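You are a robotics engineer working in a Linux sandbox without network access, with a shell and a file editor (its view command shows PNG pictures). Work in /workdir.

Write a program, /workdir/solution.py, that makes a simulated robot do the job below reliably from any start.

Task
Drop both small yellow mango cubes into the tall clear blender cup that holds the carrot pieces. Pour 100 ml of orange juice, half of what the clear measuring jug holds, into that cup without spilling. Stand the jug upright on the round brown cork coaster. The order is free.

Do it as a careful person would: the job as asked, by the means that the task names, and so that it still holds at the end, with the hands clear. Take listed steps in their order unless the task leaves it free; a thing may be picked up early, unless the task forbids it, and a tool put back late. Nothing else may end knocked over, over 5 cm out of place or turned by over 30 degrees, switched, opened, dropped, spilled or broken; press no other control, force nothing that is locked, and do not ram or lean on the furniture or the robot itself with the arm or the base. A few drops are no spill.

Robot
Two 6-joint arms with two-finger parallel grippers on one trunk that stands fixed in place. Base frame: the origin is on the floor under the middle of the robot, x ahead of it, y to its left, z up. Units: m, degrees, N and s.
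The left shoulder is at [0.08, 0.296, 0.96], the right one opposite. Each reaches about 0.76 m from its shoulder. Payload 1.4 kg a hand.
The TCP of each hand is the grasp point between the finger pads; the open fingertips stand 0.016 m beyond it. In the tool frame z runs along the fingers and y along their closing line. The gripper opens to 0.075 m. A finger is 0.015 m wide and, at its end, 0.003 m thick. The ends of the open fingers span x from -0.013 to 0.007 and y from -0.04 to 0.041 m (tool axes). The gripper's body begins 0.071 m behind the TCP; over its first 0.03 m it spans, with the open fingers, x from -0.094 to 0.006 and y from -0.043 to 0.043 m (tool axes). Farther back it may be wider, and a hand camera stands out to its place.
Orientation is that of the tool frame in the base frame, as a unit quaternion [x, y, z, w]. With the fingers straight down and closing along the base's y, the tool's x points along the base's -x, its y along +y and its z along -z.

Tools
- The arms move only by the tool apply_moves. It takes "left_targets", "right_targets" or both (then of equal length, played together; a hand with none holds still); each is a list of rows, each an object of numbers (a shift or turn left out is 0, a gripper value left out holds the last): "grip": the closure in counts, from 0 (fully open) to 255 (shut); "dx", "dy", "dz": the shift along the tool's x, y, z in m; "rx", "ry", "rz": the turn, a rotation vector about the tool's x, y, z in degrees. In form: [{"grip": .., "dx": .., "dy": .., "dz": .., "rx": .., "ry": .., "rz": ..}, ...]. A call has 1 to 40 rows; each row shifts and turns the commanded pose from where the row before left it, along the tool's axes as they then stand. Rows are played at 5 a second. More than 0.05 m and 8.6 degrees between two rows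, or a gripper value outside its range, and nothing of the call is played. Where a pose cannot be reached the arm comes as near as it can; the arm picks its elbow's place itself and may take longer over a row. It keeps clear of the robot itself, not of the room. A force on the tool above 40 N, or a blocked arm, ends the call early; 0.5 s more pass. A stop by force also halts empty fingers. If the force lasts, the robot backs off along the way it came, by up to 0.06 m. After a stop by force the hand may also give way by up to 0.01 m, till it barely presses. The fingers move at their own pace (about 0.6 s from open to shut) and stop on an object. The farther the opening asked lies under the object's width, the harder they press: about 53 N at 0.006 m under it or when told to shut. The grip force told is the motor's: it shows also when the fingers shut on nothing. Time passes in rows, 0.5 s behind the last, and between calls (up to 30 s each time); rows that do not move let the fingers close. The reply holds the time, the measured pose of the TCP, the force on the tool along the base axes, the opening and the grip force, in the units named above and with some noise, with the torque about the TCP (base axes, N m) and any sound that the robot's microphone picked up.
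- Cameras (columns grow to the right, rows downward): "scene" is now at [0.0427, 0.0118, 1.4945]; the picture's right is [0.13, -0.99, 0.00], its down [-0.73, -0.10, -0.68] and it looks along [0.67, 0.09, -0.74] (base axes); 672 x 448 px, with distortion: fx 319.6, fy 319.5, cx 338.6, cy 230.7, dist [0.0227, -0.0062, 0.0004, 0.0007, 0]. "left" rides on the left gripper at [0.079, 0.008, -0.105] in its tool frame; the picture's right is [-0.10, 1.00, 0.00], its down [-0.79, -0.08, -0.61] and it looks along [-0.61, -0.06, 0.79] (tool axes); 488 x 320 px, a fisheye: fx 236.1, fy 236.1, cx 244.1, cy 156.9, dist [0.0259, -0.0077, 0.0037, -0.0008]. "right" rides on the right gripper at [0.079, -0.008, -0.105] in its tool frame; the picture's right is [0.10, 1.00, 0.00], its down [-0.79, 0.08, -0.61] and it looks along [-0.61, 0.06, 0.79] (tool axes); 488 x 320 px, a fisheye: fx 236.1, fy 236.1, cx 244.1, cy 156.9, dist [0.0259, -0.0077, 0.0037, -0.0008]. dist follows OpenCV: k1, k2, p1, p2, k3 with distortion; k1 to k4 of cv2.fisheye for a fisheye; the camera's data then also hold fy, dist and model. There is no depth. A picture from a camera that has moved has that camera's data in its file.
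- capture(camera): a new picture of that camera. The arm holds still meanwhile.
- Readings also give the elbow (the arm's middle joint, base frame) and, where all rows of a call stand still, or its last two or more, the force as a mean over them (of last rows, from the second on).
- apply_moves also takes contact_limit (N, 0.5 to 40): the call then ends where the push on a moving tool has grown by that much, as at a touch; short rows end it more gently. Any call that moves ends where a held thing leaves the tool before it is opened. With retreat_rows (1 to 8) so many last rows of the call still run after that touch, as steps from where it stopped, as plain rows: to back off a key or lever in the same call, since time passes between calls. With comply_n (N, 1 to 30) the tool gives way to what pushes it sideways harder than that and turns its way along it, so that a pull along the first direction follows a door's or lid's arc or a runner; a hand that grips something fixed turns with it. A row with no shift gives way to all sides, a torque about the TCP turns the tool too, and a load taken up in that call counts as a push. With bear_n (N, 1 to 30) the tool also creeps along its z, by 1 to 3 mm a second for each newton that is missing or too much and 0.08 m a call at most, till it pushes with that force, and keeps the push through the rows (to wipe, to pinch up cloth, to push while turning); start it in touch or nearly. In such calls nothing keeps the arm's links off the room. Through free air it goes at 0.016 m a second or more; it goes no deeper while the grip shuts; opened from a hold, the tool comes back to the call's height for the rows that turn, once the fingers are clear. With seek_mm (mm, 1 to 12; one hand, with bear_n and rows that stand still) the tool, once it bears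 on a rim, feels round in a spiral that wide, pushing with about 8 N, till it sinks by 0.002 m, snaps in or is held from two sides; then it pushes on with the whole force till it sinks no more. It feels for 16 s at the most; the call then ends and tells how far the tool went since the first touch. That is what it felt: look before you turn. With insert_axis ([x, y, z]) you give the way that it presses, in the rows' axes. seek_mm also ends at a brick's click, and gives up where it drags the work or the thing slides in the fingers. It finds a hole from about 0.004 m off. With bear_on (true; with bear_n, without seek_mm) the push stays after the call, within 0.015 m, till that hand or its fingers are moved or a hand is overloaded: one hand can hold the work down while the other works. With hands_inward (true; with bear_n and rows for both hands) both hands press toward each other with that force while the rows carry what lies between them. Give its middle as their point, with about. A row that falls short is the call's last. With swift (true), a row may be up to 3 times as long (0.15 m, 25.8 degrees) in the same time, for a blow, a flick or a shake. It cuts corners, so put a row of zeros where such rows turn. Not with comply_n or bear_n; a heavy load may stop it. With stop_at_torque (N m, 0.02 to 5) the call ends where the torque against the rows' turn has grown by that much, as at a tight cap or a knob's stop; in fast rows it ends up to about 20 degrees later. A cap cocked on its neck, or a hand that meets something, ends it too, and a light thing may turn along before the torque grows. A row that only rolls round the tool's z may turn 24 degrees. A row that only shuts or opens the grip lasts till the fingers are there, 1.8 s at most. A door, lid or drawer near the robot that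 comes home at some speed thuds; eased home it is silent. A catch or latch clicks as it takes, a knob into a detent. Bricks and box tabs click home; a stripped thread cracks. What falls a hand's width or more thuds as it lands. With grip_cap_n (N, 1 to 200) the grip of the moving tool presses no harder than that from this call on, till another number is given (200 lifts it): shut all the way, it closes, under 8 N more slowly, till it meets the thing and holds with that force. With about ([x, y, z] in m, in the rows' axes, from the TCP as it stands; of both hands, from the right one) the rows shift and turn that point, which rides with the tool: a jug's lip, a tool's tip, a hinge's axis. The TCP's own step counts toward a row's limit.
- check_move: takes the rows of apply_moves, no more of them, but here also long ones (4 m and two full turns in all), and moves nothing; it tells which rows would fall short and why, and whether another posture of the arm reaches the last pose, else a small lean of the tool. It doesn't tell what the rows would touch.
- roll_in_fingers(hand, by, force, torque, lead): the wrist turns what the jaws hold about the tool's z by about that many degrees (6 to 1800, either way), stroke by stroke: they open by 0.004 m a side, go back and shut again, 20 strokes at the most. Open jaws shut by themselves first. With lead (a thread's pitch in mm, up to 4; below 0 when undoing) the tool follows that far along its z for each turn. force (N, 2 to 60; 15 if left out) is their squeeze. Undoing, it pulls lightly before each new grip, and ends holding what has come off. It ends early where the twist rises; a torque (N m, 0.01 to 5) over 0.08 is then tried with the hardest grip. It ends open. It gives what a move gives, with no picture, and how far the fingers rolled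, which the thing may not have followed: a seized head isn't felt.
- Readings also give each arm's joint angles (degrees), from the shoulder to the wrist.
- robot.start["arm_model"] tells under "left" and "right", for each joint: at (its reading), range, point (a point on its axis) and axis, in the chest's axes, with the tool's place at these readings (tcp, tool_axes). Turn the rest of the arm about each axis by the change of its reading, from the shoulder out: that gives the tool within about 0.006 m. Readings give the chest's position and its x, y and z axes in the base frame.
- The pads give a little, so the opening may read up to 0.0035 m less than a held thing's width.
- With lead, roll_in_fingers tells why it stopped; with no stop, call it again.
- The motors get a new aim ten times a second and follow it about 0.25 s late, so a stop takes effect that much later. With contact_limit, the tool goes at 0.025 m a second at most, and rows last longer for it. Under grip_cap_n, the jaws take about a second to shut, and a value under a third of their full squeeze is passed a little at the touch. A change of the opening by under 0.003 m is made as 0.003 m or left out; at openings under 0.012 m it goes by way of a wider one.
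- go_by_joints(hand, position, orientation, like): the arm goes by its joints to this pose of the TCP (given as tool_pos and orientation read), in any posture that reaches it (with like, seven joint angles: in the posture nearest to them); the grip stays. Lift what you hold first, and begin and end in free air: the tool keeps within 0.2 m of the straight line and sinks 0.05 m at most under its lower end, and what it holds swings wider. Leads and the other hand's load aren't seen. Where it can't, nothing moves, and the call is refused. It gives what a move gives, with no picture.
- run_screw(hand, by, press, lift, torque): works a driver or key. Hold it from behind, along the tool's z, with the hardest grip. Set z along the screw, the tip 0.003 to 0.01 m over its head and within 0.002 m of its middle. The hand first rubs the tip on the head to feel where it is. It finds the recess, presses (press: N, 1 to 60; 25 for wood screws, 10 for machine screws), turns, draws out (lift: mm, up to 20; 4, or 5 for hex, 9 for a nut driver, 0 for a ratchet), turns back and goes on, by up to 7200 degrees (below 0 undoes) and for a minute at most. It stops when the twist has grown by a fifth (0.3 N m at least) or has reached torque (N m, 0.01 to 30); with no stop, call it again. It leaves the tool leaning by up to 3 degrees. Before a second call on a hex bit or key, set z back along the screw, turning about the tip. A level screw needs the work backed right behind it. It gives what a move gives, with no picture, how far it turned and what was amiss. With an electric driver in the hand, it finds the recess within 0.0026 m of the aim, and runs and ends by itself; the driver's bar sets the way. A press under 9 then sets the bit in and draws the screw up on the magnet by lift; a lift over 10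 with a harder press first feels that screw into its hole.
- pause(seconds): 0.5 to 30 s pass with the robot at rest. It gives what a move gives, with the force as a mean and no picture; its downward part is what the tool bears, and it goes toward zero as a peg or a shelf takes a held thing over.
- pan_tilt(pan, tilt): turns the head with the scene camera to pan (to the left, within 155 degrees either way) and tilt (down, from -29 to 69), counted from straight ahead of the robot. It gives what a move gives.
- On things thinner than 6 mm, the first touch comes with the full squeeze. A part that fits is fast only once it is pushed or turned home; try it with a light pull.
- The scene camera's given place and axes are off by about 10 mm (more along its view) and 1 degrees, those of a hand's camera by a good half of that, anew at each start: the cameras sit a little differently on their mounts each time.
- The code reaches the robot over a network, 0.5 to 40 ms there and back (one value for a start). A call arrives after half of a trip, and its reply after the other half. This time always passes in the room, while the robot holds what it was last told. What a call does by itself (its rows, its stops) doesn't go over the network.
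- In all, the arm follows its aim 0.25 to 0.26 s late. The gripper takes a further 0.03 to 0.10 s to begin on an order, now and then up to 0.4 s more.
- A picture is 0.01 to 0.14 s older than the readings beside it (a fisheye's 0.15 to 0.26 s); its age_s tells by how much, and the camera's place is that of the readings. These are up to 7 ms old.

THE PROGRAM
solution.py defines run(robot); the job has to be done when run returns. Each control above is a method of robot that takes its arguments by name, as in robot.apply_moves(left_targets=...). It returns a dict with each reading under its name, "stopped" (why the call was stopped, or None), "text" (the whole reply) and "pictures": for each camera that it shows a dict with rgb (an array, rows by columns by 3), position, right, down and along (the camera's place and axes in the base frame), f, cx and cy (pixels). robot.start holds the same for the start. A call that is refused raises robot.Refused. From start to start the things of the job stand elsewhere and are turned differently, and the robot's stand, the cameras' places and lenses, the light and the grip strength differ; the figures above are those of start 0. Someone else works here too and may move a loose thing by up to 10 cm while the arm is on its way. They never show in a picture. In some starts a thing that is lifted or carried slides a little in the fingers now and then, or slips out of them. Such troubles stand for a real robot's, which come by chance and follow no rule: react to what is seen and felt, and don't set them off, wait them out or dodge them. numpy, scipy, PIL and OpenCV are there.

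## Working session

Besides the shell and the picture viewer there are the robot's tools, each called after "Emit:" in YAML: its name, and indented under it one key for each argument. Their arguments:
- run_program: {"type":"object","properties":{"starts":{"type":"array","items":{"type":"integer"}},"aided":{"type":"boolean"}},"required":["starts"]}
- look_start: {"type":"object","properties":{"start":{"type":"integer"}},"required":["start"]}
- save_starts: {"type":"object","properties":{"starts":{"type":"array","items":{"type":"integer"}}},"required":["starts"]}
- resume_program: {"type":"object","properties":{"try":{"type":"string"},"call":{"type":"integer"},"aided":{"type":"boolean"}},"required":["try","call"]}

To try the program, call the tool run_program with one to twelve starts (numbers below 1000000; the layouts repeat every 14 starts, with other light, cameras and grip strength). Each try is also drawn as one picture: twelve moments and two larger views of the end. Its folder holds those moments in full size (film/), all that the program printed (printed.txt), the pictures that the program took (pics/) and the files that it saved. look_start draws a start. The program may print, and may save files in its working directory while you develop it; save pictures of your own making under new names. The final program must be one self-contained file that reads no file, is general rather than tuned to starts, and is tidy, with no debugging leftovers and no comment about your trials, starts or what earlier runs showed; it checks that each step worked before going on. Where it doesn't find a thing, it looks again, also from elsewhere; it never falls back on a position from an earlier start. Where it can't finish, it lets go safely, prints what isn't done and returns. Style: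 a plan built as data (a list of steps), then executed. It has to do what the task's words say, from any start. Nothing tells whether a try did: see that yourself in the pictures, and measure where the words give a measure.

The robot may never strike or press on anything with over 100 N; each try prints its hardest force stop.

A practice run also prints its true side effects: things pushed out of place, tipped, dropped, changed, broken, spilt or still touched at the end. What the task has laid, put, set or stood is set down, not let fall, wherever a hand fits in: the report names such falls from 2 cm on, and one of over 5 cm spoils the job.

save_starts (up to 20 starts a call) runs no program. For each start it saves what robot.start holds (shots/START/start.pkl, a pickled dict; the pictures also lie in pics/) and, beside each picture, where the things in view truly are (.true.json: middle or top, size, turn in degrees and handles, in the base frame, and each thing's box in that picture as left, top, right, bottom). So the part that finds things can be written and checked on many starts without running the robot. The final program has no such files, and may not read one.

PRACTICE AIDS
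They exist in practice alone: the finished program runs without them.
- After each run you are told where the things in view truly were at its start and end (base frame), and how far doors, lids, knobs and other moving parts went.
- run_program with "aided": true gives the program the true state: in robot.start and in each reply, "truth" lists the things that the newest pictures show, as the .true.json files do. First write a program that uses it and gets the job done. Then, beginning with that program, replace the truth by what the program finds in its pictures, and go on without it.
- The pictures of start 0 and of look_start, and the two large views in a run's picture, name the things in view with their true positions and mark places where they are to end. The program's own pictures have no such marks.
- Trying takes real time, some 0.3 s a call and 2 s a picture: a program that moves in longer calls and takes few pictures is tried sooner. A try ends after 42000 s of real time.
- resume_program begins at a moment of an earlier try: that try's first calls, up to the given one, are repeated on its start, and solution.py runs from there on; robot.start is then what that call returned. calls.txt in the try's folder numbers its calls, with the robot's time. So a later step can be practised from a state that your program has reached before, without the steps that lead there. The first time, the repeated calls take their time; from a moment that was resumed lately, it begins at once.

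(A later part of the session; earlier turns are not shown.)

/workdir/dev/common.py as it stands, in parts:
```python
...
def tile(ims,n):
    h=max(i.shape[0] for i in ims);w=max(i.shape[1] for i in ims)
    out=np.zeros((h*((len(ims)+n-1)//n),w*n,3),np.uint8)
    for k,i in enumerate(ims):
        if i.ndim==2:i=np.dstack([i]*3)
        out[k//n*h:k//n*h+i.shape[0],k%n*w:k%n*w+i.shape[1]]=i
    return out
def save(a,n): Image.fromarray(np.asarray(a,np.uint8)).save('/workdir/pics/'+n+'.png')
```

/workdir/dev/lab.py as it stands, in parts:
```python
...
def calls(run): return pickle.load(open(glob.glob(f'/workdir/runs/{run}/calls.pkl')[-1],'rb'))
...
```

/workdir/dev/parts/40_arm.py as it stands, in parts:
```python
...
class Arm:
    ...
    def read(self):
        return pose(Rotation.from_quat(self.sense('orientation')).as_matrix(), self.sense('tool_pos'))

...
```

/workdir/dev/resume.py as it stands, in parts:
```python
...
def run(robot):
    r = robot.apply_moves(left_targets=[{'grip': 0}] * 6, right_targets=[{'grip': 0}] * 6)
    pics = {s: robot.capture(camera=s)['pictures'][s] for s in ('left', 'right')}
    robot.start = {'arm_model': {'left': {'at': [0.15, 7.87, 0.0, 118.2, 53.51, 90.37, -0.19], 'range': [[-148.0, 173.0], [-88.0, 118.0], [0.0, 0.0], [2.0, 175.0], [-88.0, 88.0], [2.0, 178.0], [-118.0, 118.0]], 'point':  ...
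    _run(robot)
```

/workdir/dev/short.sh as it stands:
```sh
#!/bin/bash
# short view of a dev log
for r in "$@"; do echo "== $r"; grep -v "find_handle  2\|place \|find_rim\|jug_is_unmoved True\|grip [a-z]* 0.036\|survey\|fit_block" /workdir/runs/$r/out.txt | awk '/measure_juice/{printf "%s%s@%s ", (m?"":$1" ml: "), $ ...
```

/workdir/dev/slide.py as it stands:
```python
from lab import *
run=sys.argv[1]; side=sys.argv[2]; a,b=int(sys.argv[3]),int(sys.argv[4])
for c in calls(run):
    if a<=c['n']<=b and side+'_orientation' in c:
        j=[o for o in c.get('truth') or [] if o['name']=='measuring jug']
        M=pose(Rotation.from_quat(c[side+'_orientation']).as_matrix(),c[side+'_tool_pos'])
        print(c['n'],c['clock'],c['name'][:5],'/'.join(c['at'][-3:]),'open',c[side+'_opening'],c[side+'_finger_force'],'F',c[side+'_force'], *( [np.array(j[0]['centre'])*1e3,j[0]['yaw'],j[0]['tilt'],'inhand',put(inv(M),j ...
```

Emit:
run_program:
  starts: [20,22,23,24,28,29,30,32]

```text
start 20: the program ran to its end; ended at 340 s after 199 calls; force stops 0; side effects: none; picture: runs/014_start20/film.png
truly, at the start (base frame, m): mango piece middle [0.612, -0.049, 0.933], turned 147.0 degrees; blender cup middle [0.53, 0.099, 0.995], turned -90.0 degrees; mango piece middle [0.684, -0.195, 0.932], turned 35.0 degrees; measuring jug middle [0.542, 0.299, 0.972], turned 62.0 degrees; coaster middle [0.416, 0.085, 0.903], turned -9.0 degrees; carrot piece middle [0.521, 0.104, 0.938], turned -39.0 degrees; carrot piece middle [0.523, 0.086, 0.985], turned 64.0 degrees; carrot piece middle [0.523, 0.093, 0.961], turned -5.0 degrees; carrot piece middle [0.548, 0.11, 0.964], turned 22.0 degrees; carrot piece middle [0.522, 0.099, 0.915], turned 5.0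 degrees; carrot piece middle [0.544, 0.103, 0.914], turned 5.0 degrees; carrot piece middle [0.542, 0.084, 0.941], turned 12.0 degrees; top island utensil unit drawer middle [0.552, 0.43, 0.78], slid to 0.0 (shut 0.0, open 0.475)
truly, at the end (base frame, m): blender cup middle [0.53, 0.099, 0.995], turned -90.0 degrees; measuring jug middle [0.419, 0.065, 0.978], turned -78.0 degrees; coaster middle [0.416, 0.085, 0.903], turned -9.0 degrees
truly, parts that move: top island utensil unit drawer slides from 0 (shut) to 475 (open) mm: 0 at the start, 0 to 0 on the way, 0 at the end; second island utensil unit drawer slides from 0 (shut) to 475 (open) mm: 0 at the start, 0 to 0 on the way, 0 at the end
Trying to pour 100 ml of juice into the blender cup: the blender cup has moved.
Cubes dropped: 2. Juice poured, as seen in the jug: 106 ml.

start 22: the program ran to its end; ended at 298 s after 178 calls; force stops 0; side effects: none; picture: runs/014_start22/film.png
truly, at the start (base frame, m): mango piece middle [0.651, -0.158, 0.933], turned -71.0 degrees; blender cup middle [0.58, -0.051, 0.995], turned -90.0 degrees; mango piece middle [0.67, -0.295, 0.932], turned -171.0 degrees; measuring jug middle [0.591, 0.287, 0.972], turned 108.0 degrees; coaster middle [0.441, -0.302, 0.903], turned -55.0 degrees; top island utensil unit drawer middle [0.602, 0.28, 0.78], slid to 0.0 (shut 0.0, open 0.475); carrot piece middle [0.572, -0.051, 0.915], turned 5.0 degrees; carrot piece middle [0.573, -0.057, 0.961], turned -5.0 degrees; carrot piece middle [0.573, -0.064, 0.985], turned 64.0 degrees; carrot piece middle [0.571, -0.046, 0.938], turned -39.0 degrees; carrot piece middle [0.592, -0.066, 0.941], turned 12.0 degrees; carrot piece middle [0.594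, -0.047, 0.914], turned 5.0 degrees; second island utensil unit drawer middle [0.602, 0.28, 0.636], slid to 0.0 (shut 0.0, open 0.475); carrot piece middle [0.598, -0.04, 0.964], turned 22.0 degrees; right island crockery cupboard door middle [0.404, -0.419, 0.511], turned to 0.0 degrees (shut 0.0, open 108.0); left island crockery cupboard door middle [0.404, -0.121, 0.511], turned to 0.0 degrees (shut 0.0, open 108.0)
truly, at the end (base frame, m): blender cup middle [0.58, -0.051, 0.995], turned -90.0 degrees; measuring jug middle [0.446, -0.29, 0.978], turned 71.0 degrees; coaster middle [0.441, -0.302, 0.903], turned -55.0 degrees
truly, parts that move: top island utensil unit drawer slides from 0 (shut) to 475 (open) mm: 0 at the start, 0 to 0 on the way, 0 at the end; second island utensil unit drawer slides from 0 (shut) to 475 (open) mm: 0 at the start, 0 to 0 on the way, 0 at the end; right island crockery cupboard door turns from 0 (shut) to 108 (open) degrees: 0 at the start, 0 to 0 on the way, 0 at the end; left island crockery cupboard door turns from 0 (shut) to 108 (open) degrees: 0 at the start, 0 to 0 on the way, 0 at the end
Cubes dropped: 2. Juice poured, as seen in the jug: 98 ml.

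start 23: the program ran to its end; ended at 300 s after 176 calls; force stops 0; side effects: spilled 6 ml or g; something was spilt; picture: runs/014_start23/film.png
truly, at the start (base frame, m): mango piece middle [0.623, -0.106, 0.933], turned -149.0 degrees; blender cup middle [0.53, -0.001, 0.995], turned -90.0 degrees; mango piece middle [0.63, -0.307, 0.932], turned 130.0 degrees; measuring jug middle [0.554, 0.173, 0.972], turned 39.0 degrees; coaster middle [0.407, -0.174, 0.903], turned -161.0 degrees; top island utensil unit drawer middle [0.552, 0.33, 0.78], slid to 0.0 (shut 0.0, open 0.475); carrot piece middle [0.521, 0.004, 0.938], turned -39.0 degrees; carrot piece middle [0.548, 0.01, 0.964], turned 22.0 degrees; carrot piece middle [0.523, -0.007, 0.961], turned -5.0 degrees; carrot piece middle [0.523, -0.014, 0.985], turned 64.0 degrees; carrot piece middle [0.522, -0.001, 0.915], turned 5.0 degrees; carrot piece middle [0.542, -0.016, 0.941], turned 12.0 degrees; mango middle [0.729, 0.352, 0.926], turned -21.0 degrees
truly, at the end (base frame, m): blender cup middle [0.53, -0.001, 0.995], turned -90.0 degrees; measuring jug middle [0.399, -0.189, 0.978], turned -114.0 degrees; coaster middle [0.407, -0.174, 0.903], turned -161.0 degrees
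truly, parts that move: top island utensil unit drawer slides from 0 (shut) to 475 (open) mm: 0 at the start, 0 to 0 on the way, 0 at the end; peeler swivel turns from -30 (shut) to 30 (open) degrees: 18.7 at the start, 18.7 to 18.7 on the way, 18.7 at the end
Cubes dropped: 2. Juice poured, as seen in the jug: 100 ml.

start 24: the program ran to its end; ended at 350 s after 213 calls; force stops 0; side effects: none; picture: runs/014_start24/film.png
truly, at the start (base frame, m): mango piece middle [0.609, -0.257, 0.933], turned 88.0 degrees; blender cup middle [0.53, -0.001, 0.995], turned -90.0 degrees; mango piece middle [0.648, -0.314, 0.932], turned -28.0 degrees; measuring jug middle [0.463, 0.274, 0.972], turned -126.0 degrees; coaster middle [0.46, -0.232, 0.903], turned 105.0 degrees; top island utensil unit drawer middle [0.552, 0.33, 0.78], slid to 0.0 (shut 0.0, open 0.475); carrot piece middle [0.521, 0.004, 0.938], turned -39.0 degrees; carrot piece middle [0.548, 0.01, 0.964], turned 22.0 degrees; carrot piece middle [0.523, -0.007, 0.961], turned -5.0 degrees; carrot piece middle [0.523, -0.014, 0.985], turned 64.0 degrees; carrot piece middle [0.522, -0.001, 0.915], turned 5.0 degrees; carrot piece middle [0.544, 0.003, 0.914], turned 5.0 degrees; carrot piece middle [0.542, -0.016, 0.941], turned 12.0 degrees; mango middle [0.729, 0.352, 0.926], turned -21.0 degrees
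truly, at the end (base frame, m): blender cup middle [0.53, -0.001, 0.995], turned -90.0 degrees; measuring jug middle [0.466, -0.221, 0.978], turned 72.0 degrees; coaster middle [0.46, -0.232, 0.903], turned 105.0 degrees
truly, parts that move: top island utensil unit drawer slides from 0 (shut) to 475 (open) mm: 0 at the start, 0 to 0 on the way, 0 at the end; second island utensil unit drawer slides from 0 (shut) to 475 (open) mm: 0 at the start, 0 to 0 on the way, 0 at the end
Cubes dropped: 2. Juice poured, as seen in the jug: 96 ml.

start 28: the program ran to its end; ended at 308 s after 183 calls; force stops 0; side effects: none; picture: runs/014_start28/film.png
truly, at the start (base frame, m): mango piece middle [0.627, -0.159, 0.933], turned 178.0 degrees; blender cup middle [0.53, -0.001, 0.995], turned -90.0 degrees; mango piece middle [0.593, -0.296, 0.932], turned 89.0 degrees; measuring jug middle [0.436, 0.229, 0.972], turned 75.0 degrees; coaster middle [0.411, -0.034, 0.903], turned 107.0 degrees; carrot piece middle [0.521, 0.004, 0.938], turned -39.0 degrees; carrot piece middle [0.523, -0.007, 0.961], turned -5.0 degrees; carrot piece middle [0.523, -0.014, 0.985], turned 64.0 degrees; carrot piece middle [0.548, 0.01, 0.964], turned 22.0 degrees; carrot piece middle [0.522, -0.001, 0.915], turned 5.0 degrees; carrot piece middle [0.544, 0.003, 0.914], turned 5.0 degrees; top island utensil unit drawer middle [0.552, 0.33, 0.78], slid to 0.0 (shut 0.0, open 0.475); carrot piece middle [0.542, -0.016, 0.941], turned 12.0 degrees
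truly, at the end (base frame, m): blender cup middle [0.53, -0.001, 0.995], turned -90.0 degrees; measuring jug middle [0.414, -0.053, 0.978], turned -94.0 degrees; coaster middle [0.411, -0.034, 0.903], turned 107.0 degrees
truly, parts that move: top island utensil unit drawer slides from 0 (shut) to 475 (open) mm: 0 at the start, 0 to 0 on the way, 0 at the end; second island utensil unit drawer slides from 0 (shut) to 475 (open) mm: 0 at the start, 0 to 0 on the way, 0 at the end
Cubes dropped: 2. Juice poured, as seen in the jug: 110 ml.

start 29: the program ran to its end; ended at 232 s after 136 calls; force stops 0; side effects: none; picture: runs/014_start29/film.png
truly, at the start (base frame, m): mango piece middle [0.606, -0.175, 0.933], turned 140.0 degrees; blender cup middle [0.53, -0.051, 0.995], turned -90.0 degrees; mango piece middle [0.655, -0.339, 0.932], turned 11.0 degrees; measuring jug middle [0.523, 0.139, 0.972], turned -130.0 degrees; coaster middle [0.412, -0.193, 0.903], turned 45.0 degrees; top island utensil unit drawer middle [0.552, 0.28, 0.78], slid to 0.0 (shut 0.0, open 0.475); carrot piece middle [0.521, -0.046, 0.938], turned -39.0 degrees; carrot piece middle [0.523, -0.057, 0.961], turned -5.0 degrees; carrot piece middle [0.548, -0.04, 0.964], turned 22.0 degrees; carrot piece middle [0.523, -0.064, 0.985], turned 64.0 degrees; carrot piece middle [0.522, -0.051, 0.915], turned 5.0 degrees; carrot piece middle [0.544, -0.047, 0.914], turned 5.0 degrees; carrot piece middle [0.542, -0.066, 0.941], turned 12.0 degrees; mango middle [0.729, 0.302, 0.926], turned -21.0 degrees
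truly, at the end (base frame, m): blender cup middle [0.53, -0.051, 0.995], turned -90.0 degrees; measuring jug middle [0.406, -0.207, 0.978], turned -113.0 degrees; coaster middle [0.412, -0.193, 0.903], turned 45.0 degrees
truly, parts that move: top island utensil unit drawer slides from 0 (shut) to 475 (open) mm: 0 at the start, 0 to 0 on the way, 0 at the end
Cubes dropped: 2. Juice poured, as seen in the jug: 102 ml.

start 30: the program did not end by itself; ended at 538 s after 370 calls; force stops 0; side effects: jug tipped; spilled 198 ml or g; something was spilt; picture: runs/014_start30/film.png
truly, at the start (base frame, m): mango piece middle [0.603, -0.109, 0.933], turned 162.0 degrees; blender cup middle [0.53, -0.001, 0.995], turned -90.0 degrees; mango piece middle [0.652, -0.312, 0.932], turned 12.0 degrees; measuring jug middle [0.511, 0.273, 0.972], turned 75.0 degrees; coaster middle [0.355, -0.218, 0.903], turned 92.0 degrees; top island utensil unit drawer middle [0.552, 0.33, 0.78], slid to 0.0 (shut 0.0, open 0.475); carrot piece middle [0.521, 0.004, 0.938], turned -39.0 degrees; carrot piece middle [0.548, 0.01, 0.964], turned 22.0 degrees; carrot piece middle [0.523, -0.007, 0.961], turned -5.0 degrees; carrot piece middle [0.523, -0.014, 0.985], turned 64.0 degrees; carrot piece middle [0.522, -0.001, 0.915], turned 5.0 degrees; carrot piece middle [0.544, 0.003, 0.914], turned 5.0 degrees; carrot piece middle [0.542, -0.016, 0.941], turned 12.0 degrees; mango middle [0.729, 0.352, 0.926], turned -21.0 degrees
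truly, at the end (base frame, m): mango piece middle [0.544, 0.019, 0.986], turned 149.0 degrees; blender cup middle [0.53, -0.001, 0.995], turned -90.0 degrees; mango piece middle [0.524, 0.025, 0.969], turned 62.0 degrees; measuring jug middle [0.378, 0.207, 0.948], turned 74.0 degrees; coaster middle [0.355, -0.218, 0.903], turned 92.0 degrees
truly, parts that move: top island utensil unit drawer slides from 0 (shut) to 475 (open) mm: 0 at the start, 0 to 0 on the way, -0 at the end; second island utensil unit drawer slides from 0 (shut) to 475 (open) mm: 0 at the start, 0 to 0 on the way, 0 at the end
Trying to pour 100 ml of juice into the blender cup: stopped in row 6 (right hand): the held thing left the tool; the commanded pose is now the measured one.
Trying to pour 100 ml of juice into the blender cup: the jug is not to be seen.
Trying to pour 100 ml of juice into the blender cup: the jug is not to be seen.
Trying to pour 100 ml of juice into the blender cup: the jug is not to be seen.
Trying to pour 100 ml of juice into the blender cup: the jug is not to be seen.
Trying to pour 100 ml of juice into the blender cup: the jug is not to be seen.
Not done: pour 100 ml of juice into the blender cup.
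Trying to stand the jug on the coaster: the jug is not to be seen.
Trying to stand the jug on the coaster: the jug is not to be seen.
Trying to stand the jug on the coaster: the jug is not to be seen.
Trying to stand the jug on the coaster: the jug is not to be seen.
Trying to stand the jug on the coaster: the jug is not to be seen.

start 32: the program ran to its end; ended at 299 s after 178 calls; force stops 0; side effects: mango cube broken; picture: runs/014_start32/film.png
truly, at the start (base frame, m): mango piece middle [0.615, -0.049, 0.933], turned -33.0 degrees; blender cup middle [0.53, 0.099, 0.995], turned -90.0 degrees; mango piece middle [0.685, -0.208, 0.932], turned -95.0 degrees; measuring jug middle [0.587, 0.267, 0.972], turned 89.0 degrees; coaster middle [0.453, -0.196, 0.903], turned -85.0 degrees; carrot piece middle [0.521, 0.104, 0.938], turned -39.0 degrees; carrot piece middle [0.523, 0.086, 0.985], turned 64.0 degrees; carrot piece middle [0.523, 0.093, 0.961], turned -5.0 degrees; carrot piece middle [0.548, 0.11, 0.964], turned 22.0 degrees; carrot piece middle [0.522, 0.099, 0.915], turned 5.0 degrees; carrot piece middle [0.544, 0.103, 0.914], turned 5.0 degrees; carrot piece middle [0.542, 0.084, 0.941], turned 12.0 degrees; top island utensil unit drawer middle [0.552, 0.43, 0.78], slid to 0.0 (shut 0.0, open 0.475)
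truly, at the end (base frame, m): blender cup middle [0.53, 0.099, 0.995], turned -90.0 degrees; measuring jug middle [0.467, -0.194, 0.978], turned 4.0 degrees; coaster middle [0.453, -0.196, 0.903], turned -85.0 degrees
truly, parts that move: top island utensil unit drawer slides from 0 (shut) to 475 (open) mm: 0 at the start, 0 to 0 on the way, 0 at the end
Cubes dropped: 2. Juice poured, as seen in the jug: 104 ml.
```

```bash
cd /workdir; grep -H "grip [a-z]* 0 4" runs/014_*/out.txt | cut -c1-110; ls runs/014_start30; ls runs/014_start30/pics | wc -l; tail -3 runs/014_start30/calls.txt; tail -3 runs/014_start30/printed.txt; dev/short.sh 014_start23 014_start32
```

```text
runs/014_start20/out.txt:#23 grip right 0 4 -> 0.0179 6.9 [ 2.2  1.7  1.4  0.2 -0.6  0.3]
runs/014_start20/out.txt:#45 grip right 0 4 -> 0.0207 6.7 [-0.4  1.8 -1.8 -0.   0.2  0.1]
runs/014_start20/out.txt:#76 grip left 0 40 -> 0.0073 42.2 [ 0.2 -1.8  1.7 -0.1 -0.4 -0.2]
runs/014_start20/out.txt:#129 grip left 0 40 -> 0.0067 43.4 [-0.6  0.8  4.3  0.3 -0.2  0.1]
runs/014_start22/out.txt:#25 grip right 0 4 -> 0.0216 3.1 [-0.3 -0.6 -1.4 -0.   0.2  0.1]
runs/014_start22/out.txt:#47 grip right 0 4 -> 0.0224 3.3 [-1.2  3.6 -2.2  0.4  0.1  0.4]
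runs/014_start22/out.txt:#80 grip left 0 40 -> 0.007 48.1 [ 1.4 -0.8  3.9 -0.  -0.7 -0.4]
runs/014_start22/out.txt:#115 grip right 0 40 -> 0.0078 43.5 [ 0.8 -1.   0.1  0.1 -0.4  0. ]
runs/014_start23/out.txt:#25 grip right 0 4 -> 0.019 6.4 [-0.2  0.1  1.1 -0.  -0.1  0.1]
runs/014_start23/out.txt:#43 grip right 0 4 -> 0.0206 5.9 [ 0.9  0.7 -1.2  0.  -0.4  0.2]
runs/014_start23/out.txt:#76 grip left 0 40 -> 0.0074 46.7 [ 0.5 -2.   1.8 -0.8 -0.8 -0.1]
runs/014_start23/out.txt:#108 grip left 0 40 -> 0.0077 38.5 [ 0.1  1.3 -1.1 -0.  -0.1  0.2]
runs/014_start24/out.txt:#23 grip right 0 4 -> 0.0185 3.6 [-0.2  0.2  0.1  0.  -0.  -0.2]
runs/014_start24/out.txt:#42 grip right 0 4 -> 0.0215 3.8 [-0.2 -0.  -2.6 -0.  -0.1  0. ]
runs/014_start24/out.txt:#73 grip left 0 40 -> 0.0077 40.1 [-0.1  2.1 -0.3  0.6 -0.2  0.6]
runs/014_start24/out.txt:#109 grip right 0 40 -> 0.0075 34.5 [ 2.2  1.1  1.4  0.7 -0.7 -0.2]
runs/014_start28/out.txt:#25 grip right 0 4 -> 0.0189 3.5 [-1.3 -0.3  0.7  0.   0.3  0.1]
runs/014_start28/out.txt:#47 grip right 0 4 -> 0.0191 6.7 [-1.   0.6 -1.3  0.2  0.3  0.2]
runs/014_start28/out.txt:#77 grip left 0 40 -> 0.0078 43.1 [ 2.4 -1.7  0.  -0.8 -0.6  0. ]
runs/014_start28/out.txt:#112 grip left 0 40 -> 0.0078 38.3 [-0.9 -0.7  1.8 -0.1 -0.6  0.5]
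runs/014_start29/out.txt:#21 grip right 0 4 -> 0.0213 2.5 [-0.   0.9 -0.4  0.1 -0.   0.1]
runs/014_start29/out.txt:#41 grip right 0 4 -> 0.0219 2.7 [ 0.2  0.1 -1.8  0.2  0.1  0.2]
runs/014_start29/out.txt:#72 grip left 0 40 -> 0.0095 36.0 [ 2.2 -0.6 -0.9  0.  -0.6 -0.4]
runs/014_start32/out.txt:#23 grip right 0 4 -> 0.0187 16.0 [ 1.2  1.7 -0.6  0.1 -0.6  0.2]
runs/014_start32/out.txt:#43 grip right 0 4 -> 0.0207 5.8 [ 3.2  2.6 -0.2  0.4 -0.7  0.1]
runs/014_start32/out.txt:#79 grip left 0 40 -> 0.0078 38.4 [ 2.2 -1.6  0.6 -0.7 -1.4 -0. ]
runs/014_start32/out.txt:#162 grip right 0 40 -> 0.0078 37.3 [-0.5  0.6  2.4  0.2 -0.4  0.2]
calls.txt
film
film.png
pics
printed.txt
solution.py
328
368 532.5 s capture
369 533.5 s capture
370 537.9 s capture
Trying to stand the jug on the coaster: the jug is not to be seen.
Trying to stand the jug on the coaster: the jug is not to be seen.
Trying to stand the jug on the coaster: the jug is not to be seen.
== 014_start23
#13 cube_grasp right heading 30 pitch 54 tip z 926.8
#16 cube_grasp right heading 35 pitch 54 tip z 926.9
#25 grip right 0 4 -> 0.019 6.4 [-0.2  0.1  1.1 -0.  -0.1  0.1]
#30 cup_is_unmoved  True [526.3  -2.7] [-1.9  1. ] 0.20 [-0.7  0. ] 0.64
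#36 cube_grasp right heading 0 pitch 60 tip z 926.8
#38 cube_grasp right heading -50 pitch 50 tip z 926.1
#43 grip right 0 4 -> 0.0206 5.9 [ 0.9  0.7 -1.2  0.  -0.4  0.2]
#48 cup_is_unmoved  True [526.6  -2.5] [-1.6  1. ] 0.24 [-0.1  0.1] 0.68
#61 find_handle  3 39 lead 0.27 [539.5 163.   32.8] 217.4 ml 
#61 plan_lifts left az 65.0 side 1 pours False [492. 208. 900.] -30
#76 grip left 0 40 -> 0.0074 46.7 [ 0.5 -2.   1.8 -0.8 -0.8 -0.1]
#88 stand_jug [492. 208. 900.] t 137.5
#96 find_handle  3 -25 lead 0.48 [487.6 209.6  32.3] 213.5 ml 
#96 plan_lifts left az -27.0 side -1 pours True [ 400.5 -175.8  906. ] -120
#108 grip left 0 40 -> 0.0077 38.5 [ 0.1  1.3 -1.1 -0.  -0.1  0.2]
#110 pour_way 0.78 60 [ 152.6 -190.4 1085. ]
#116 cup_is_unmoved  True [523.4  -2.1] [1.1 1.2] 0.65
#121 cup_is_unmoved  True [525.9  -2.1] [0.9 1. ] 0.72
#127 ml: 221.9@52.0 212.3@56.1 210.0@62.6 207.2@65.0 183.0@67.2 158.2@69.3 120.5@70.9 129.3@71.7 104.9@72.3 105.1@72.3 104.7@72.6 94.5@73.1 100.2@64.8 101.8@66.4 
#162 plan_lifts left az -32.6 side -1 pours False [ 400.5 -175.8  906. ] -110
#174 stand_jug [ 400.5 -175.8  906. ] t 293.9
== 014_start32
#13 cube_grasp right heading 25 pitch 50 tip z 926.8
#16 cube_grasp right heading 60 pitch 42 tip z 926.3
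#23 grip right 0 4 -> 0.0187 16.0 [ 1.2  1.7 -0.6  0.1 -0.6  0.2]
#28 cup_is_unmoved  True [533.1  96.6] [-11.3 -14.1] 0.16 [ 0.3 -0.3] 0.70
  #32 None ['heard: thud']
#35 cube_grasp right heading 10 pitch 44 tip z 926.8
#37 cube_grasp right heading -5 pitch 44 tip z 926.2
#43 grip right 0 4 -> 0.0207 5.8 [ 3.2  2.6 -0.2  0.4 -0.7  0.1]
#48 cup_is_unmoved  True [532.7  96.7] [-10.1 -10.3] 0.23 [ 0.  -0.1] 0.69
  #52 None ['heard: thud']
#63 find_handle  3 88 lead 0.63 [588.9 249.2  32.3] 213.5 ml 
#63 plan_lifts left az 45.0 side 1 pours True [380. 208. 900.] 30
#79 grip left 0 40 -> 0.0078 38.4 [ 2.2 -1.6  0.6 -0.7 -1.4 -0. ]
#81 pour_way 0.1078 -144 [ 536.9 -149.4 1085. ]
#87 cup_is_unmoved  True [529.8  96.4] [-0.2  7.1] 0.36
#93 cup_is_unmoved  True [530.   96.5] [-0.1  7.1] 0.34
#97 ml: 184.4@53.8 187.2@59.6 177.9@65.0 144.0@67.5 127.8@68.9 106.0@70.4 99.7@70.8 95.6@71.6 89.7@71.7 85.1@71.7 87.7@65.6 85.7@67.8 
#128 plan_lifts left az 46.6 side 1 pours False [380. 208. 900.] 30
#139 stand_jug [380. 208. 900.] t 235.4
#148 find_handle  3 28 lead 0.32 [383.6 209.8  17.8] 103.1 ml 
#148 plan_lifts right az -85.0 side -1 pours False [ 453.2 -197.1  906. ] 10
#162 grip right 0 40 -> 0.0078 37.3 [-0.5  0.6  2.4  0.2 -0.4  0.2]
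#164 plan_lifts right az -85.3 side -1 pours False [ 453.2 -197.1  906. ] 0
#176 stand_jug [ 453.2 -197.1  906. ] t 296.1
```

View /workdir/runs/014_start30/film.png

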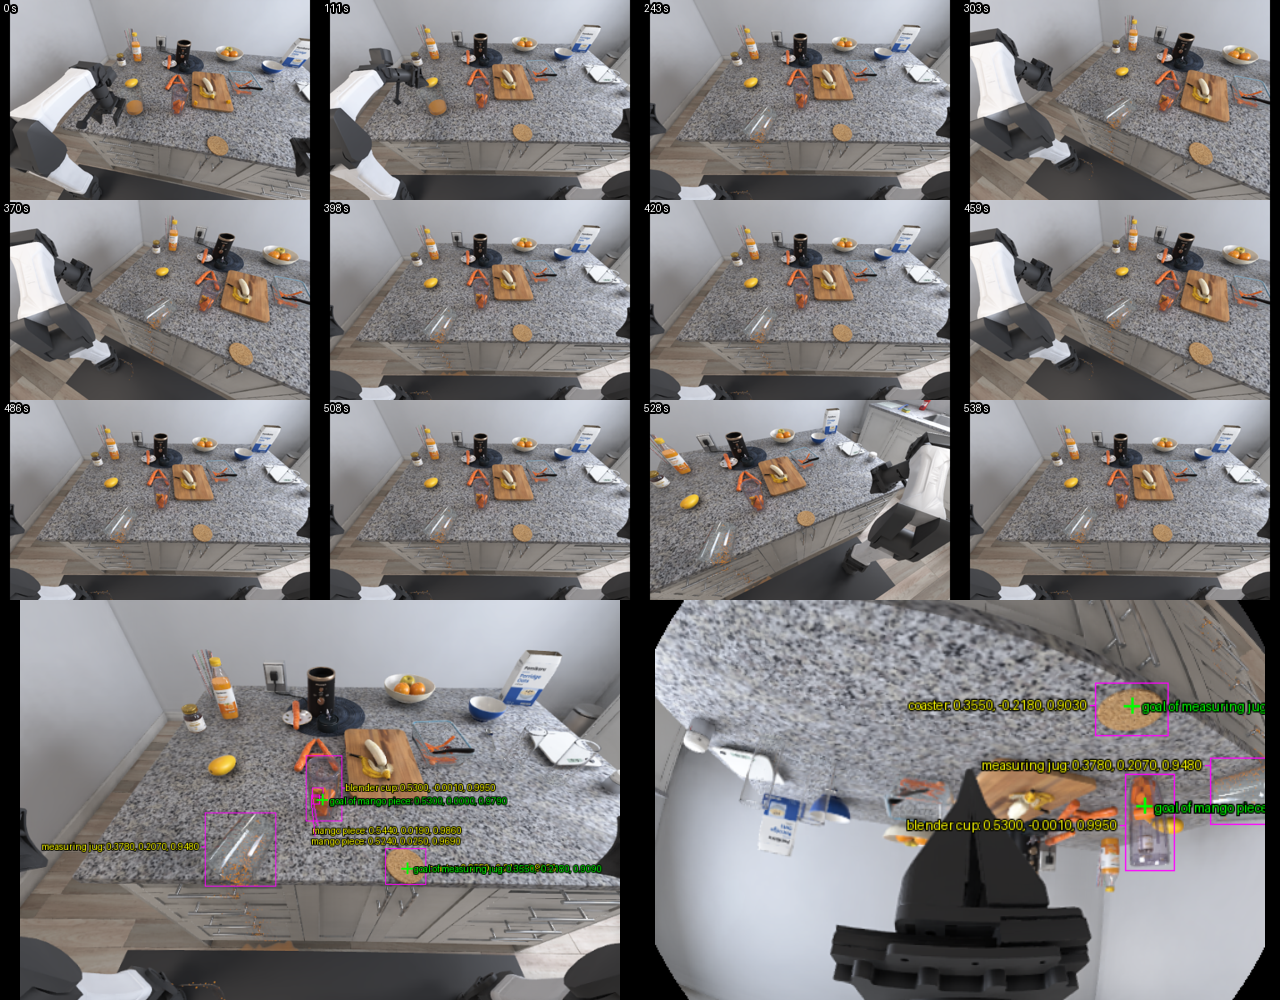

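```bash
cd /workdir/dev; python slide.py 011_start5 left 78 86; python - <<'E'
from lab import *
for c in calls('011_start5'):
    if c['n'] in (81,83): print(c['n'],c['text'][:500]);print(np.array([[r.get(k,0) for k in ('dx','dy','dz','rx','ry','rz')] for r in c['kw']['left_targets']])*[1e3,1e3,1e3,1,1,1])
from PIL import Image
ims=[]
for n in '117_scene 130_right 131_scene 140_right 148_right 152_scene'.split():
    im=np.array(Image.open(f'/workdir/runs/014_start30/pics/{n}.png').convert('RGB'))
    ims.append(cv2.resize(im,(480,320),interpolation=cv2.INTER_AREA) if 'scene' in n else im[::-1,::-1])
save(tile(ims,3),'z')
for n in range(141,152):
    for f in glob.glob(f'/workdir/runs/014_start30/pics/{n}_*.json'): print(f[-14:],open(f).read()[:300].replace('\n',''))
E
```

```text
79 120.9 apply settle/follow/_send open 0.0359 0.0 F [0.1, -1.1, 1.7] [522. 270. 972.] 25.0 0 inhand [ 66.6 -51.7  49.3]
80 122.7 apply lift_jug/grip/_send open 0.0076 42.1 F [-0.2, -0.8, 2.9] [518. 271. 973.] 21.0 0 inhand [ 67.9 -47.6  45.7]
81 125.2 apply lift_jug/follow/_send open 0.0073 41.6 F [-1.7, -0.6, -6.9] [520. 275. 998.] 21.0 2 inhand [ 71.4 -45.4  47.7]
83 127.7 apply travel/follow/_send open 0.0 0.0 F [0.2, 0.0, -0.2] [512. 311. 972.] 69.0 0 inhand [139.    5.9  48.9]
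84 130.9 apply travel/follow/_send open 0.0 0.0 F [0.9, -1.1, -1.0] [512. 311. 972.] 69.0 0 inhand [-171.  -132.9  274.1]
81 clock: 125.2
left_tool_pos: [0.4998, 0.3227, 1.0801]
left_orientation: [-0.089, 0.843, 0.02, 0.531]
left_force: [-1.7, -0.6, -6.9]
left_wrist_torque: [0.11, -0.11, -0.01]
left_opening: 0.0073
left_finger_force: 41.6
left_joint angles: [-1.3, -6.2, 0.0, 109.5, 12.7, 96.2, 6.9]
left_elbow: [0.0509, 0.3001, 1.222]
right_tool_pos: [0.2351, -0.4763, 1.1074]
right_orientation: [-0.079, 0.95, -0.004, 0.301]
right_force: [0.4, 2.2, -2.1]
right_wrist_torque: [-0.03, -0.04, -0.07]
right_opening: 0.0502
ri
[[-2.9 -0.4 -0.6  0.1 -0.4 -0.1]
 [-5.8 -0.7 -1.2  0.1 -0.8 -0.2]
 [-8.7 -1.1 -1.7  0.2 -1.2 -0.3]
 [-8.7 -1.2 -1.5  0.2 -1.2 -0.3]
 [-8.8 -1.2 -1.4  0.2 -1.2 -0.3]
 [-8.8 -1.3 -1.2  0.2 -1.2 -0.3]
 [-8.5 -0.9 -2.4  0.1 -0.5 -0.1]
 [-8.3 -0.7 -3.3  0.  -0.  -0. ]
 [-5.5 -0.5 -2.2 -0.   0.   0. ]
 [-2.8 -0.2 -1.1 -0.   0.   0. ]]
83 clock: 127.7
left_tool_pos: [0.5144, 0.3145, 1.1194]
left_orientation: [-0.027, 0.82, -0.02, 0.571]
left_force: [0.2, 0.0, -0.2]
left_wrist_torque: [0.01, 0.0, 0.03]
left_opening: 0.0
left_finger_force: 0.0
left_joint angles: [-3.3, -5.7, 0.0, 104.6, 11.6, 86.9, 2.7]
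left_elbow: [0.054, 0.2999, 1.223]
right_tool_pos: [0.2353, -0.4761, 1.1075]
right_orientation: [-0.079, 0.95, -0.004, 0.301]
right_force: [0.5, 0.0, 0.3]
right_wrist_torque: [0.03, -0.01, -0.02]
right_opening: 0.0502
right_finger_f
[[-1.9 -1.8  0.8  1.4  0.1  0.8]
 [-3.8 -3.5  1.6  2.7  0.1  1.6]
 [-1.4 -3.1  5.8  4.1  0.6  2.3]
 [-0.9 -2.5  6.3  4.2  0.7  2.3]
 [-0.7 -2.   6.6  4.2  0.7  2.2]
 [-0.6 -1.5  6.8  4.2  0.7  2.2]
 [-0.5 -1.   6.9  4.2  0.7  2.1]
 [-0.5 -0.6  7.   4.3  0.7  2.1]
 [-0.5 -0.1  7.   4.3  0.7  2. ]
 [-0.4  0.3  4.7  2.9  0.5  1.3]
 [-0.2  0.3  2.3  1.4  0.2  0.6]]
148_right.json {"position": [0.33, 0.0985, 1.0501], "right": [-0.8554, 0.504, -0.1193], "down": [-0.1721, -0.0595, 0.9833], "along": [0.4886, 0.8616, 0.1377], "f": 236.1, "cx": 244.1, "cy": 156.9, "fy": 236.1, "dist": [0.0259, -0.0077, 0.0037, -0.0008], "model": "fisheye", "age_s": 0.233}
```

View /workdir/pics/z.png

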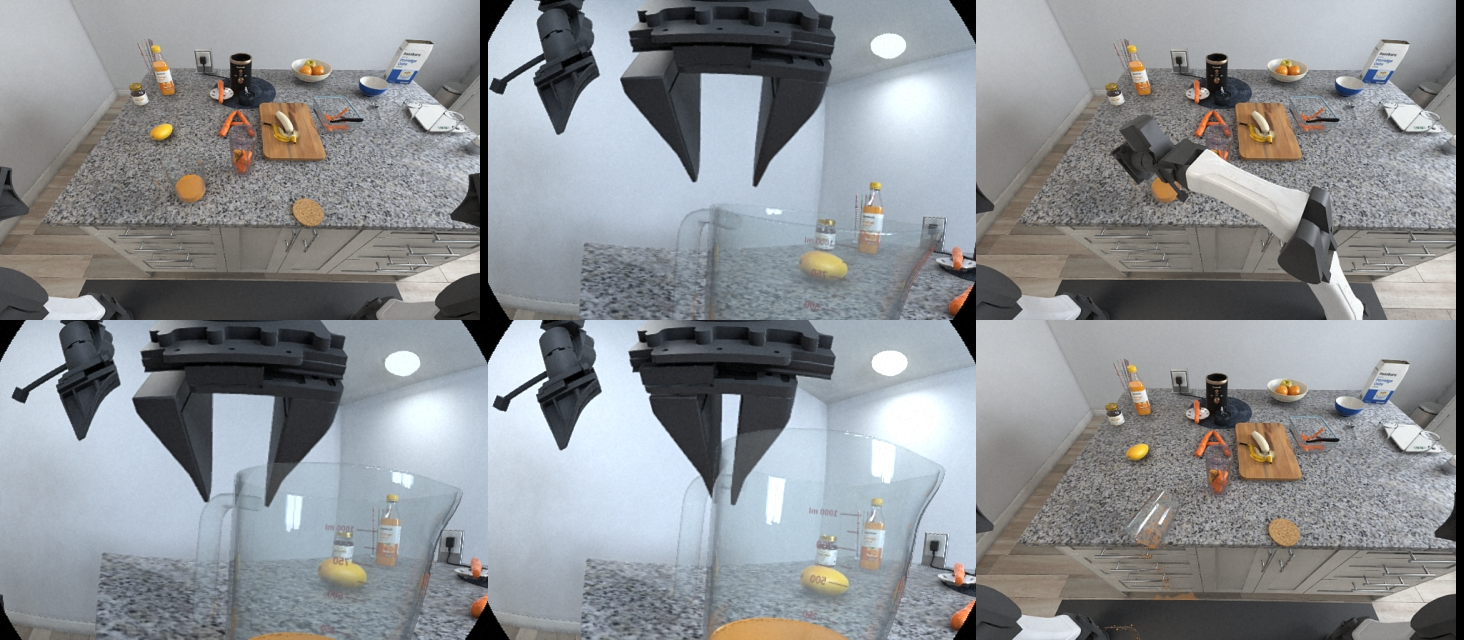

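```bash
cd /workdir/dev; cat gf.py; python - <<'E'
from lab import *
import os
for d in sorted(glob.glob('/workdir/runs/0*_start*')):
    run=os.path.basename(d)
    if run<'004' or not os.path.exists(d+'/calls.pkl'): continue
    C=calls(run)
    for i,c in enumerate(C):
        for side in ('left','right'):
            rows=c['kw'].get(side+'_targets')
            if rows and rows[0].get('grip',0)>=250 and .002<c[side+'_opening']<.012:
                seq=[]
                for e in C[i:]:
                    r=e['kw'].get(side+'_targets')
                    if e is not c and r and 'grip' in r[0]: break
                    if side+'_opening' in e: seq.append((e[side+'_opening']*1e3,e[side+'_finger_force']))
                s=np.array(seq)
                print(run,c['n'],side[0],'cap',c['kw'].get('grip_cap_n'),'n',len(s),' '.join('%.1f/%.0f'%tuple(x) for x in s[:4]),'... open %.1f-%.1f force %.0f-%.0f'%(s[:,0].min(),s[:,0].max(),s[:,1].min(),s[:,1].max()))
E
```

```text
from lab import *
for run in sys.argv[1:]:
  for side in ('left','right'):
    last=None;out=[]
    for c in calls(run):
        if side+'_opening' in c and .001<c[side+'_opening']<.012:
            x=(c[side+'_opening'],c[side+'_finger_force'])
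            if last is None or abs(x[0]-last[0])>.00025 or abs(x[1]-last[1])>3: out.append(f"#{c['n']} t{c['clock']} {x[0]*1e3:.1f}mm {x[1]}N"); last=x
        elif side+'_opening' in c: last=None
    print(run,side,'; '.join(out))
007_start1 73 r cap 3 n 1 4.2/0 ... open 4.2-4.2 force 0-0
008_start0 28 l cap 15 n 1 7.7/34 ... open 7.7-7.7 force 34-34
008_start0 29 l cap 200 n 13 7.7/35 7.5/34 7.5/34 7.5/34 ... open 7.5-7.7 force 34-35
008_start0 89 r cap 15 n 1 7.9/36 ... open 7.9-7.9 force 36-36
008_start0 90 r cap 200 n 37 7.9/36 7.7/35 7.7/34 7.7/35 ... open 7.5-7.9 force 33-36
008_start10 29 l cap 15 n 1 7.8/35 ... open 7.8-7.8 force 35-35
008_start10 30 l cap 200 n 9 7.8/35 7.6/34 7.6/34 7.6/34 ... open 7.6-7.8 force 33-35
008_start10 64 r cap 15 n 1 7.3/15 ... open 7.3-7.3 force 15-15
008_start10 65 r cap 200 n 43 7.3/15 7.3/14 7.3/15 7.3/15 ... open 6.7-7.3 force 11-15
008_start2 32 l cap 15 n 1 7.4/18 ... open 7.4-7.4 force 18-18
008_start2 33 l cap 200 n 9 7.4/18 7.1/17 7.1/16 7.1/17 ... open 7.1-7.4 force 16-18
008_start2 67 r cap 15 n 1 7.7/36 ... open 7.7-7.7 force 36-36
008_start2 68 r cap 200 n 61 7.7/36 7.0/32 7.0/32 7.0/32 ... open 4.1-7.7 force 30-58
009_start1 31 l cap 40 n 27 7.3/38 7.0/38 7.0/37 7.0/37 ... open 7.0-7.3 force 36-38
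009_start4 32 l cap 40 n 12 9.4/34 6.6/47 6.6/47 6.6/47 ... open 6.6-9.4 force 34-48
009_start4 69 r cap 40 n 13 9.4/35 6.6/46 6.6/48 6.6/47 ... open 6.6-9.4 force 35-48
009_start4 106 r cap 40 n 29 8.2/41 7.0/36 6.2/43 6.2/44 ... open 5.1-8.2 force 36-44
009_start6 31 l cap 40 n 10 7.8/41 7.7/40 7.7/40 7.7/40 ... open 7.7-7.8 force 40-41
009_start6 67 l cap 40 n 29 7.7/40 7.7/40 7.5/40 7.5/40 ... open 7.4-7.7 force 38-41
009_start9 31 l cap 40 n 9 8.4/38 8.2/36 8.0/43 8.0/42 ... open 7.8-8.4 force 36-43
009_start9 68 l cap 40 n 28 6.9/37 6.5/50 5.9/33 5.9/33 ... open 5.7-6.9 force 31-50
010_start3 32 l cap 40 n 32 7.3/42 7.3/40 7.3/41 7.3/40 ... open 6.9-7.3 force 40-42
010_start7 35 l cap 40 n 27 6.8/38 6.8/38 6.5/37 6.5/37 ... open 6.5-6.8 force 36-38
010_start8 38 l cap 40 n 8 7.4/45 7.0/42 7.0/43 7.0/43 ... open 6.8-7.4 force 42-45
010_start8 72 r cap 40 n 31 8.5/39 8.3/38 8.3/38 8.3/38 ... open 5.6-8.5 force 32-39
010_start9 32 l cap 40 n 8 8.2/40 8.0/39 7.3/47 7.3/46 ... open 7.3-8.2 force 39-47
010_start9 64 l cap 40 n 38 6.9/47 6.7/47 6.3/43 6.3/43 ... open 5.5-6.9 force 32-47
011_start11 78 r cap 40 n 36 7.1/51 7.1/49 7.1/49 7.1/49 ... open 6.8-7.1 force 48-51
011_start12 106 l cap 40 n 9 6.9/48 6.8/47 6.8/47 6.8/47 ... open 6.7-6.9 force 47-48
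011_start12 143 r cap 40 n 43 7.6/44 7.2/42 7.2/42 7.2/42 ... open 7.0-7.6 force 40-44
011_start13 127 l cap 40 n 12 7.4/46 7.0/44 7.0/45 5.5/36 ... open 5.5-7.4 force 36-46
011_start13 167 r cap 40 n 40 8.6/37 6.6/44 6.6/44 6.6/44 ... open 5.9-8.6 force 33-44
011_start17 73 l cap 40 n 9 7.0/44 6.9/43 6.9/43 6.9/43 ... open 6.9-7.0 force 43-44
011_start17 110 r cap 40 n 52 7.5/42 7.4/41 7.4/41 7.4/41 ... open 7.2-7.5 force 40-42
011_start21 77 l cap 40 n 39 7.0/38 7.0/38 6.8/37 6.8/36 ... open 6.8-7.0 force 36-38
011_start5 80 l cap 40 n 6 7.6/42 7.3/42 0.0/0 0.0/0 ... open 0.0-7.6 force 0-42
011_start5 102 l cap 40 n 13 7.6/41 7.3/41 7.3/41 7.3/41 ... open 7.3-7.6 force 40-41
011_start5 141 l cap 40 n 53 7.3/41 6.5/38 5.7/47 5.7/46 ... open 4.1-7.3 force 37-47
014_start20 76 l cap 40 n 18 7.3/42 7.0/42 7.0/41 7.0/41 ... open 6.7-7.3 force 40-42
014_start20 129 l cap 40 n 43 6.7/43 6.4/42 6.4/42 6.4/43 ... open 6.2-6.7 force 42-43
014_start22 80 l cap 40 n 9 7.0/48 7.0/46 6.7/47 6.7/46 ... open 6.7-7.0 force 46-48
014_start22 115 r cap 40 n 35 7.8/44 7.6/42 7.6/42 7.6/42 ... open 7.3-7.8 force 40-44
014_start23 76 l cap 40 n 8 7.4/47 7.3/46 7.3/45 7.3/45 ... open 7.3-7.4 force 45-47
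014_start23 108 l cap 40 n 41 7.7/38 7.3/37 7.3/36 7.3/36 ... open 6.6-7.7 force 36-48
014_start24 73 l cap 40 n 9 7.7/40 7.5/39 7.5/39 7.5/39 ... open 7.5-7.7 force 38-40
014_start24 109 r cap 40 n 62 7.5/34 7.5/34 7.5/35 7.5/34 ... open 7.3-7.5 force 33-35
014_start28 77 l cap 40 n 10 7.8/43 7.6/43 7.6/42 7.6/42 ... open 7.6-7.8 force 42-43
014_start28 112 l cap 40 n 43 7.8/38 7.6/37 7.6/37 7.6/37 ... open 6.5-7.8 force 36-45
014_start29 72 l cap 40 n 38 9.5/36 8.9/37 8.6/40 8.6/40 ... open 7.6-9.5 force 36-46
014_start32 79 l cap 40 n 38 7.8/38 7.4/37 7.4/38 7.4/38 ... open 7.4-7.8 force 36-38
014_start32 162 r cap 40 n 9 7.8/37 7.8/36 7.4/44 7.4/44 ... open 7.4-7.8 force 36-44
```

```bash
cd /workdir/dev; cat > mk5.py <<'E'
import sys,pickle
C={c['n']:c for c in pickle.load(open('/workdir/runs/011_start5/calls.pkl','rb'))}
cap,split=float(sys.argv[1]),int(sys.argv[2])
carry=[{k:v/split for k,v in r.items()} for r in C[83]['kw']['left_targets'] for _ in range(split)]
open('/workdir/solution.py','w').write(f'''
import time
def run(robot):
    def show(r):
        j = [o for o in r.get('truth') or [] if o['name'] == 'measuring jug']
        print(r['clock'], r['left_opening'], r['left_finger_force'], r['left_tool_pos'], r['stopped'], j and (j[0]['centre'], j[0]['yaw'], j[0]['tilt']))
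    show(robot.apply_moves(left_targets=[{{'grip': 255}}, {{'dz': 0.}}], grip_cap_n={cap}))
    show(robot.apply_moves(left_targets={C[81]['kw']['left_targets']!r}))
    time.sleep(1.3)
    show(robot.apply_moves(left_targets={carry!r}))
    show(robot.apply_moves(left_targets={[{k:-v for k,v in r.items()} for r in carry[::-1]]!r}))
raise_at_end = run
def run(robot):
    raise_at_end(robot); raise SystemError('test only')
''')
E
python mk5.py 200 1
```

```text
(no output)
```

Emit:
resume_program:
  try: "011_start5"
  call: 79
  aided: true

```text
start 5: the program crashed; ended at 130 s after 4 calls; force stops 0; side effects: spilled 35 ml or g; something was spilt; picture: runs/015_start5/film.png
truly, at the start (base frame, m): mango piece middle [0.641, -0.088, 0.933], turned 91.0 degrees; blender cup middle [0.58, 0.049, 0.995], turned -90.0 degrees; mango piece middle [0.643, -0.229, 0.932], turned 65.0 degrees; measuring jug middle [0.522, 0.27, 0.972], turned 25.0 degrees; coaster middle [0.476, -0.132, 0.903], turned 34.0 degrees; top island utensil unit drawer middle [0.602, 0.38, 0.78], slid to 0.0 (shut 0.0, open 0.475); right island crockery cupboard door middle [0.404, -0.319, 0.511], turned to 0.0 degrees (shut 0.0, open 108.0); second island utensil unit drawer middle [0.602, 0.38, 0.636], slid to 0.0 (shut 0.0, open 0.475); carrot piece middle [0.571, 0.054, 0.938], turned -39.0 degrees; carrot piece middle [0.572, 0.049, 0.915], turned 5.0 degrees; carrot piece middle [0.594, 0.053, 0.914], turned 5.0 degrees; carrot piece middle [0.573, 0.043, 0.961], turned -5.0 degrees; carrot piece middle [0.573, 0.036, 0.985], turned 64.0 degrees; carrot piece middle [0.598, 0.06, 0.964], turned 22.0 degrees; carrot piece middle [0.592, 0.034, 0.941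], turned 12.0 degrees
truly, at the end (base frame, m): mango piece middle [0.578, 0.069, 0.983], turned 46.0 degrees; blender cup middle [0.58, 0.049, 0.995], turned -90.0 degrees; mango piece middle [0.573, 0.074, 0.968], turned 64.0 degrees; measuring jug middle [0.526, 0.31, 0.972], turned 10.0 degrees; coaster middle [0.476, -0.132, 0.903], turned 34.0 degrees; carrot piece middle [0.598, 0.06, 0.964], turned 22.0 degrees; carrot piece middle [0.573, 0.036, 0.985], turned 64.0 degrees; carrot piece middle [0.571, 0.054, 0.938], turned -39.0 degrees; carrot piece middle [0.573, 0.043, 0.961], turned -5.0 degrees; carrot piece middle [0.572, 0.049, 0.915], turned 5.0 degrees; carrot piece middle [0.594, 0.053, 0.914], turned 5.0 degrees; carrot piece middle [0.592, 0.034, 0.941], turned 13.0 degrees; top island utensil unit drawer middle [0.602, 0.38, 0.78], slid to 0.0 (shut 0.0, open 0.475); mango middle [0.779, 0.402, 0.926], turned -21.0 degrees
truly, parts that move: top island utensil unit drawer slides from 0 (shut) to 475 (open) mm: 0 at the start, 0 to 0 on the way, 0 at the end; right island crockery cupboard door turns from 0 (shut) to 108 (open) degrees: 0 at the start, 0 to 0 on the way, 0 at the end; second island utensil unit drawer slides from 0 (shut) to 475 (open) mm: 0 at the start, 0 to 0 on the way, 0 at the end
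122.0 0.0076 51.1 [0.4981, 0.3214, 1.051] None ([0.519, 0.27, 0.973], 21.0, 1)
124.6 0.0073 50.5 [0.4997, 0.3225, 1.08] None ([0.52, 0.275, 0.998], 21.0, 2)
127.2 0.0 39.0 [0.5198, 0.3132, 1.1156] stopped in row 4 (left hand): the held thing left the tool; the commanded pose is now the measured one ([0.544, 0.273, 0.996], 41.0, 14)
129.9 0.0 39.1 [0.459, 0.3133, 1.1217] None ([0.526, 0.31, 0.972], 10.0, 0)
Traceback (most recent call last):
  File "solution.py", line 14, in run
    raise_at_end(robot); raise SystemError('test only')
                         ^^^^^^^^^^^^^^^^^^^^^^^^^^^^^^
SystemError: test only
```

```bash
cd /workdir/dev; python mk5.py 200 3
```

```text
(no output)
```

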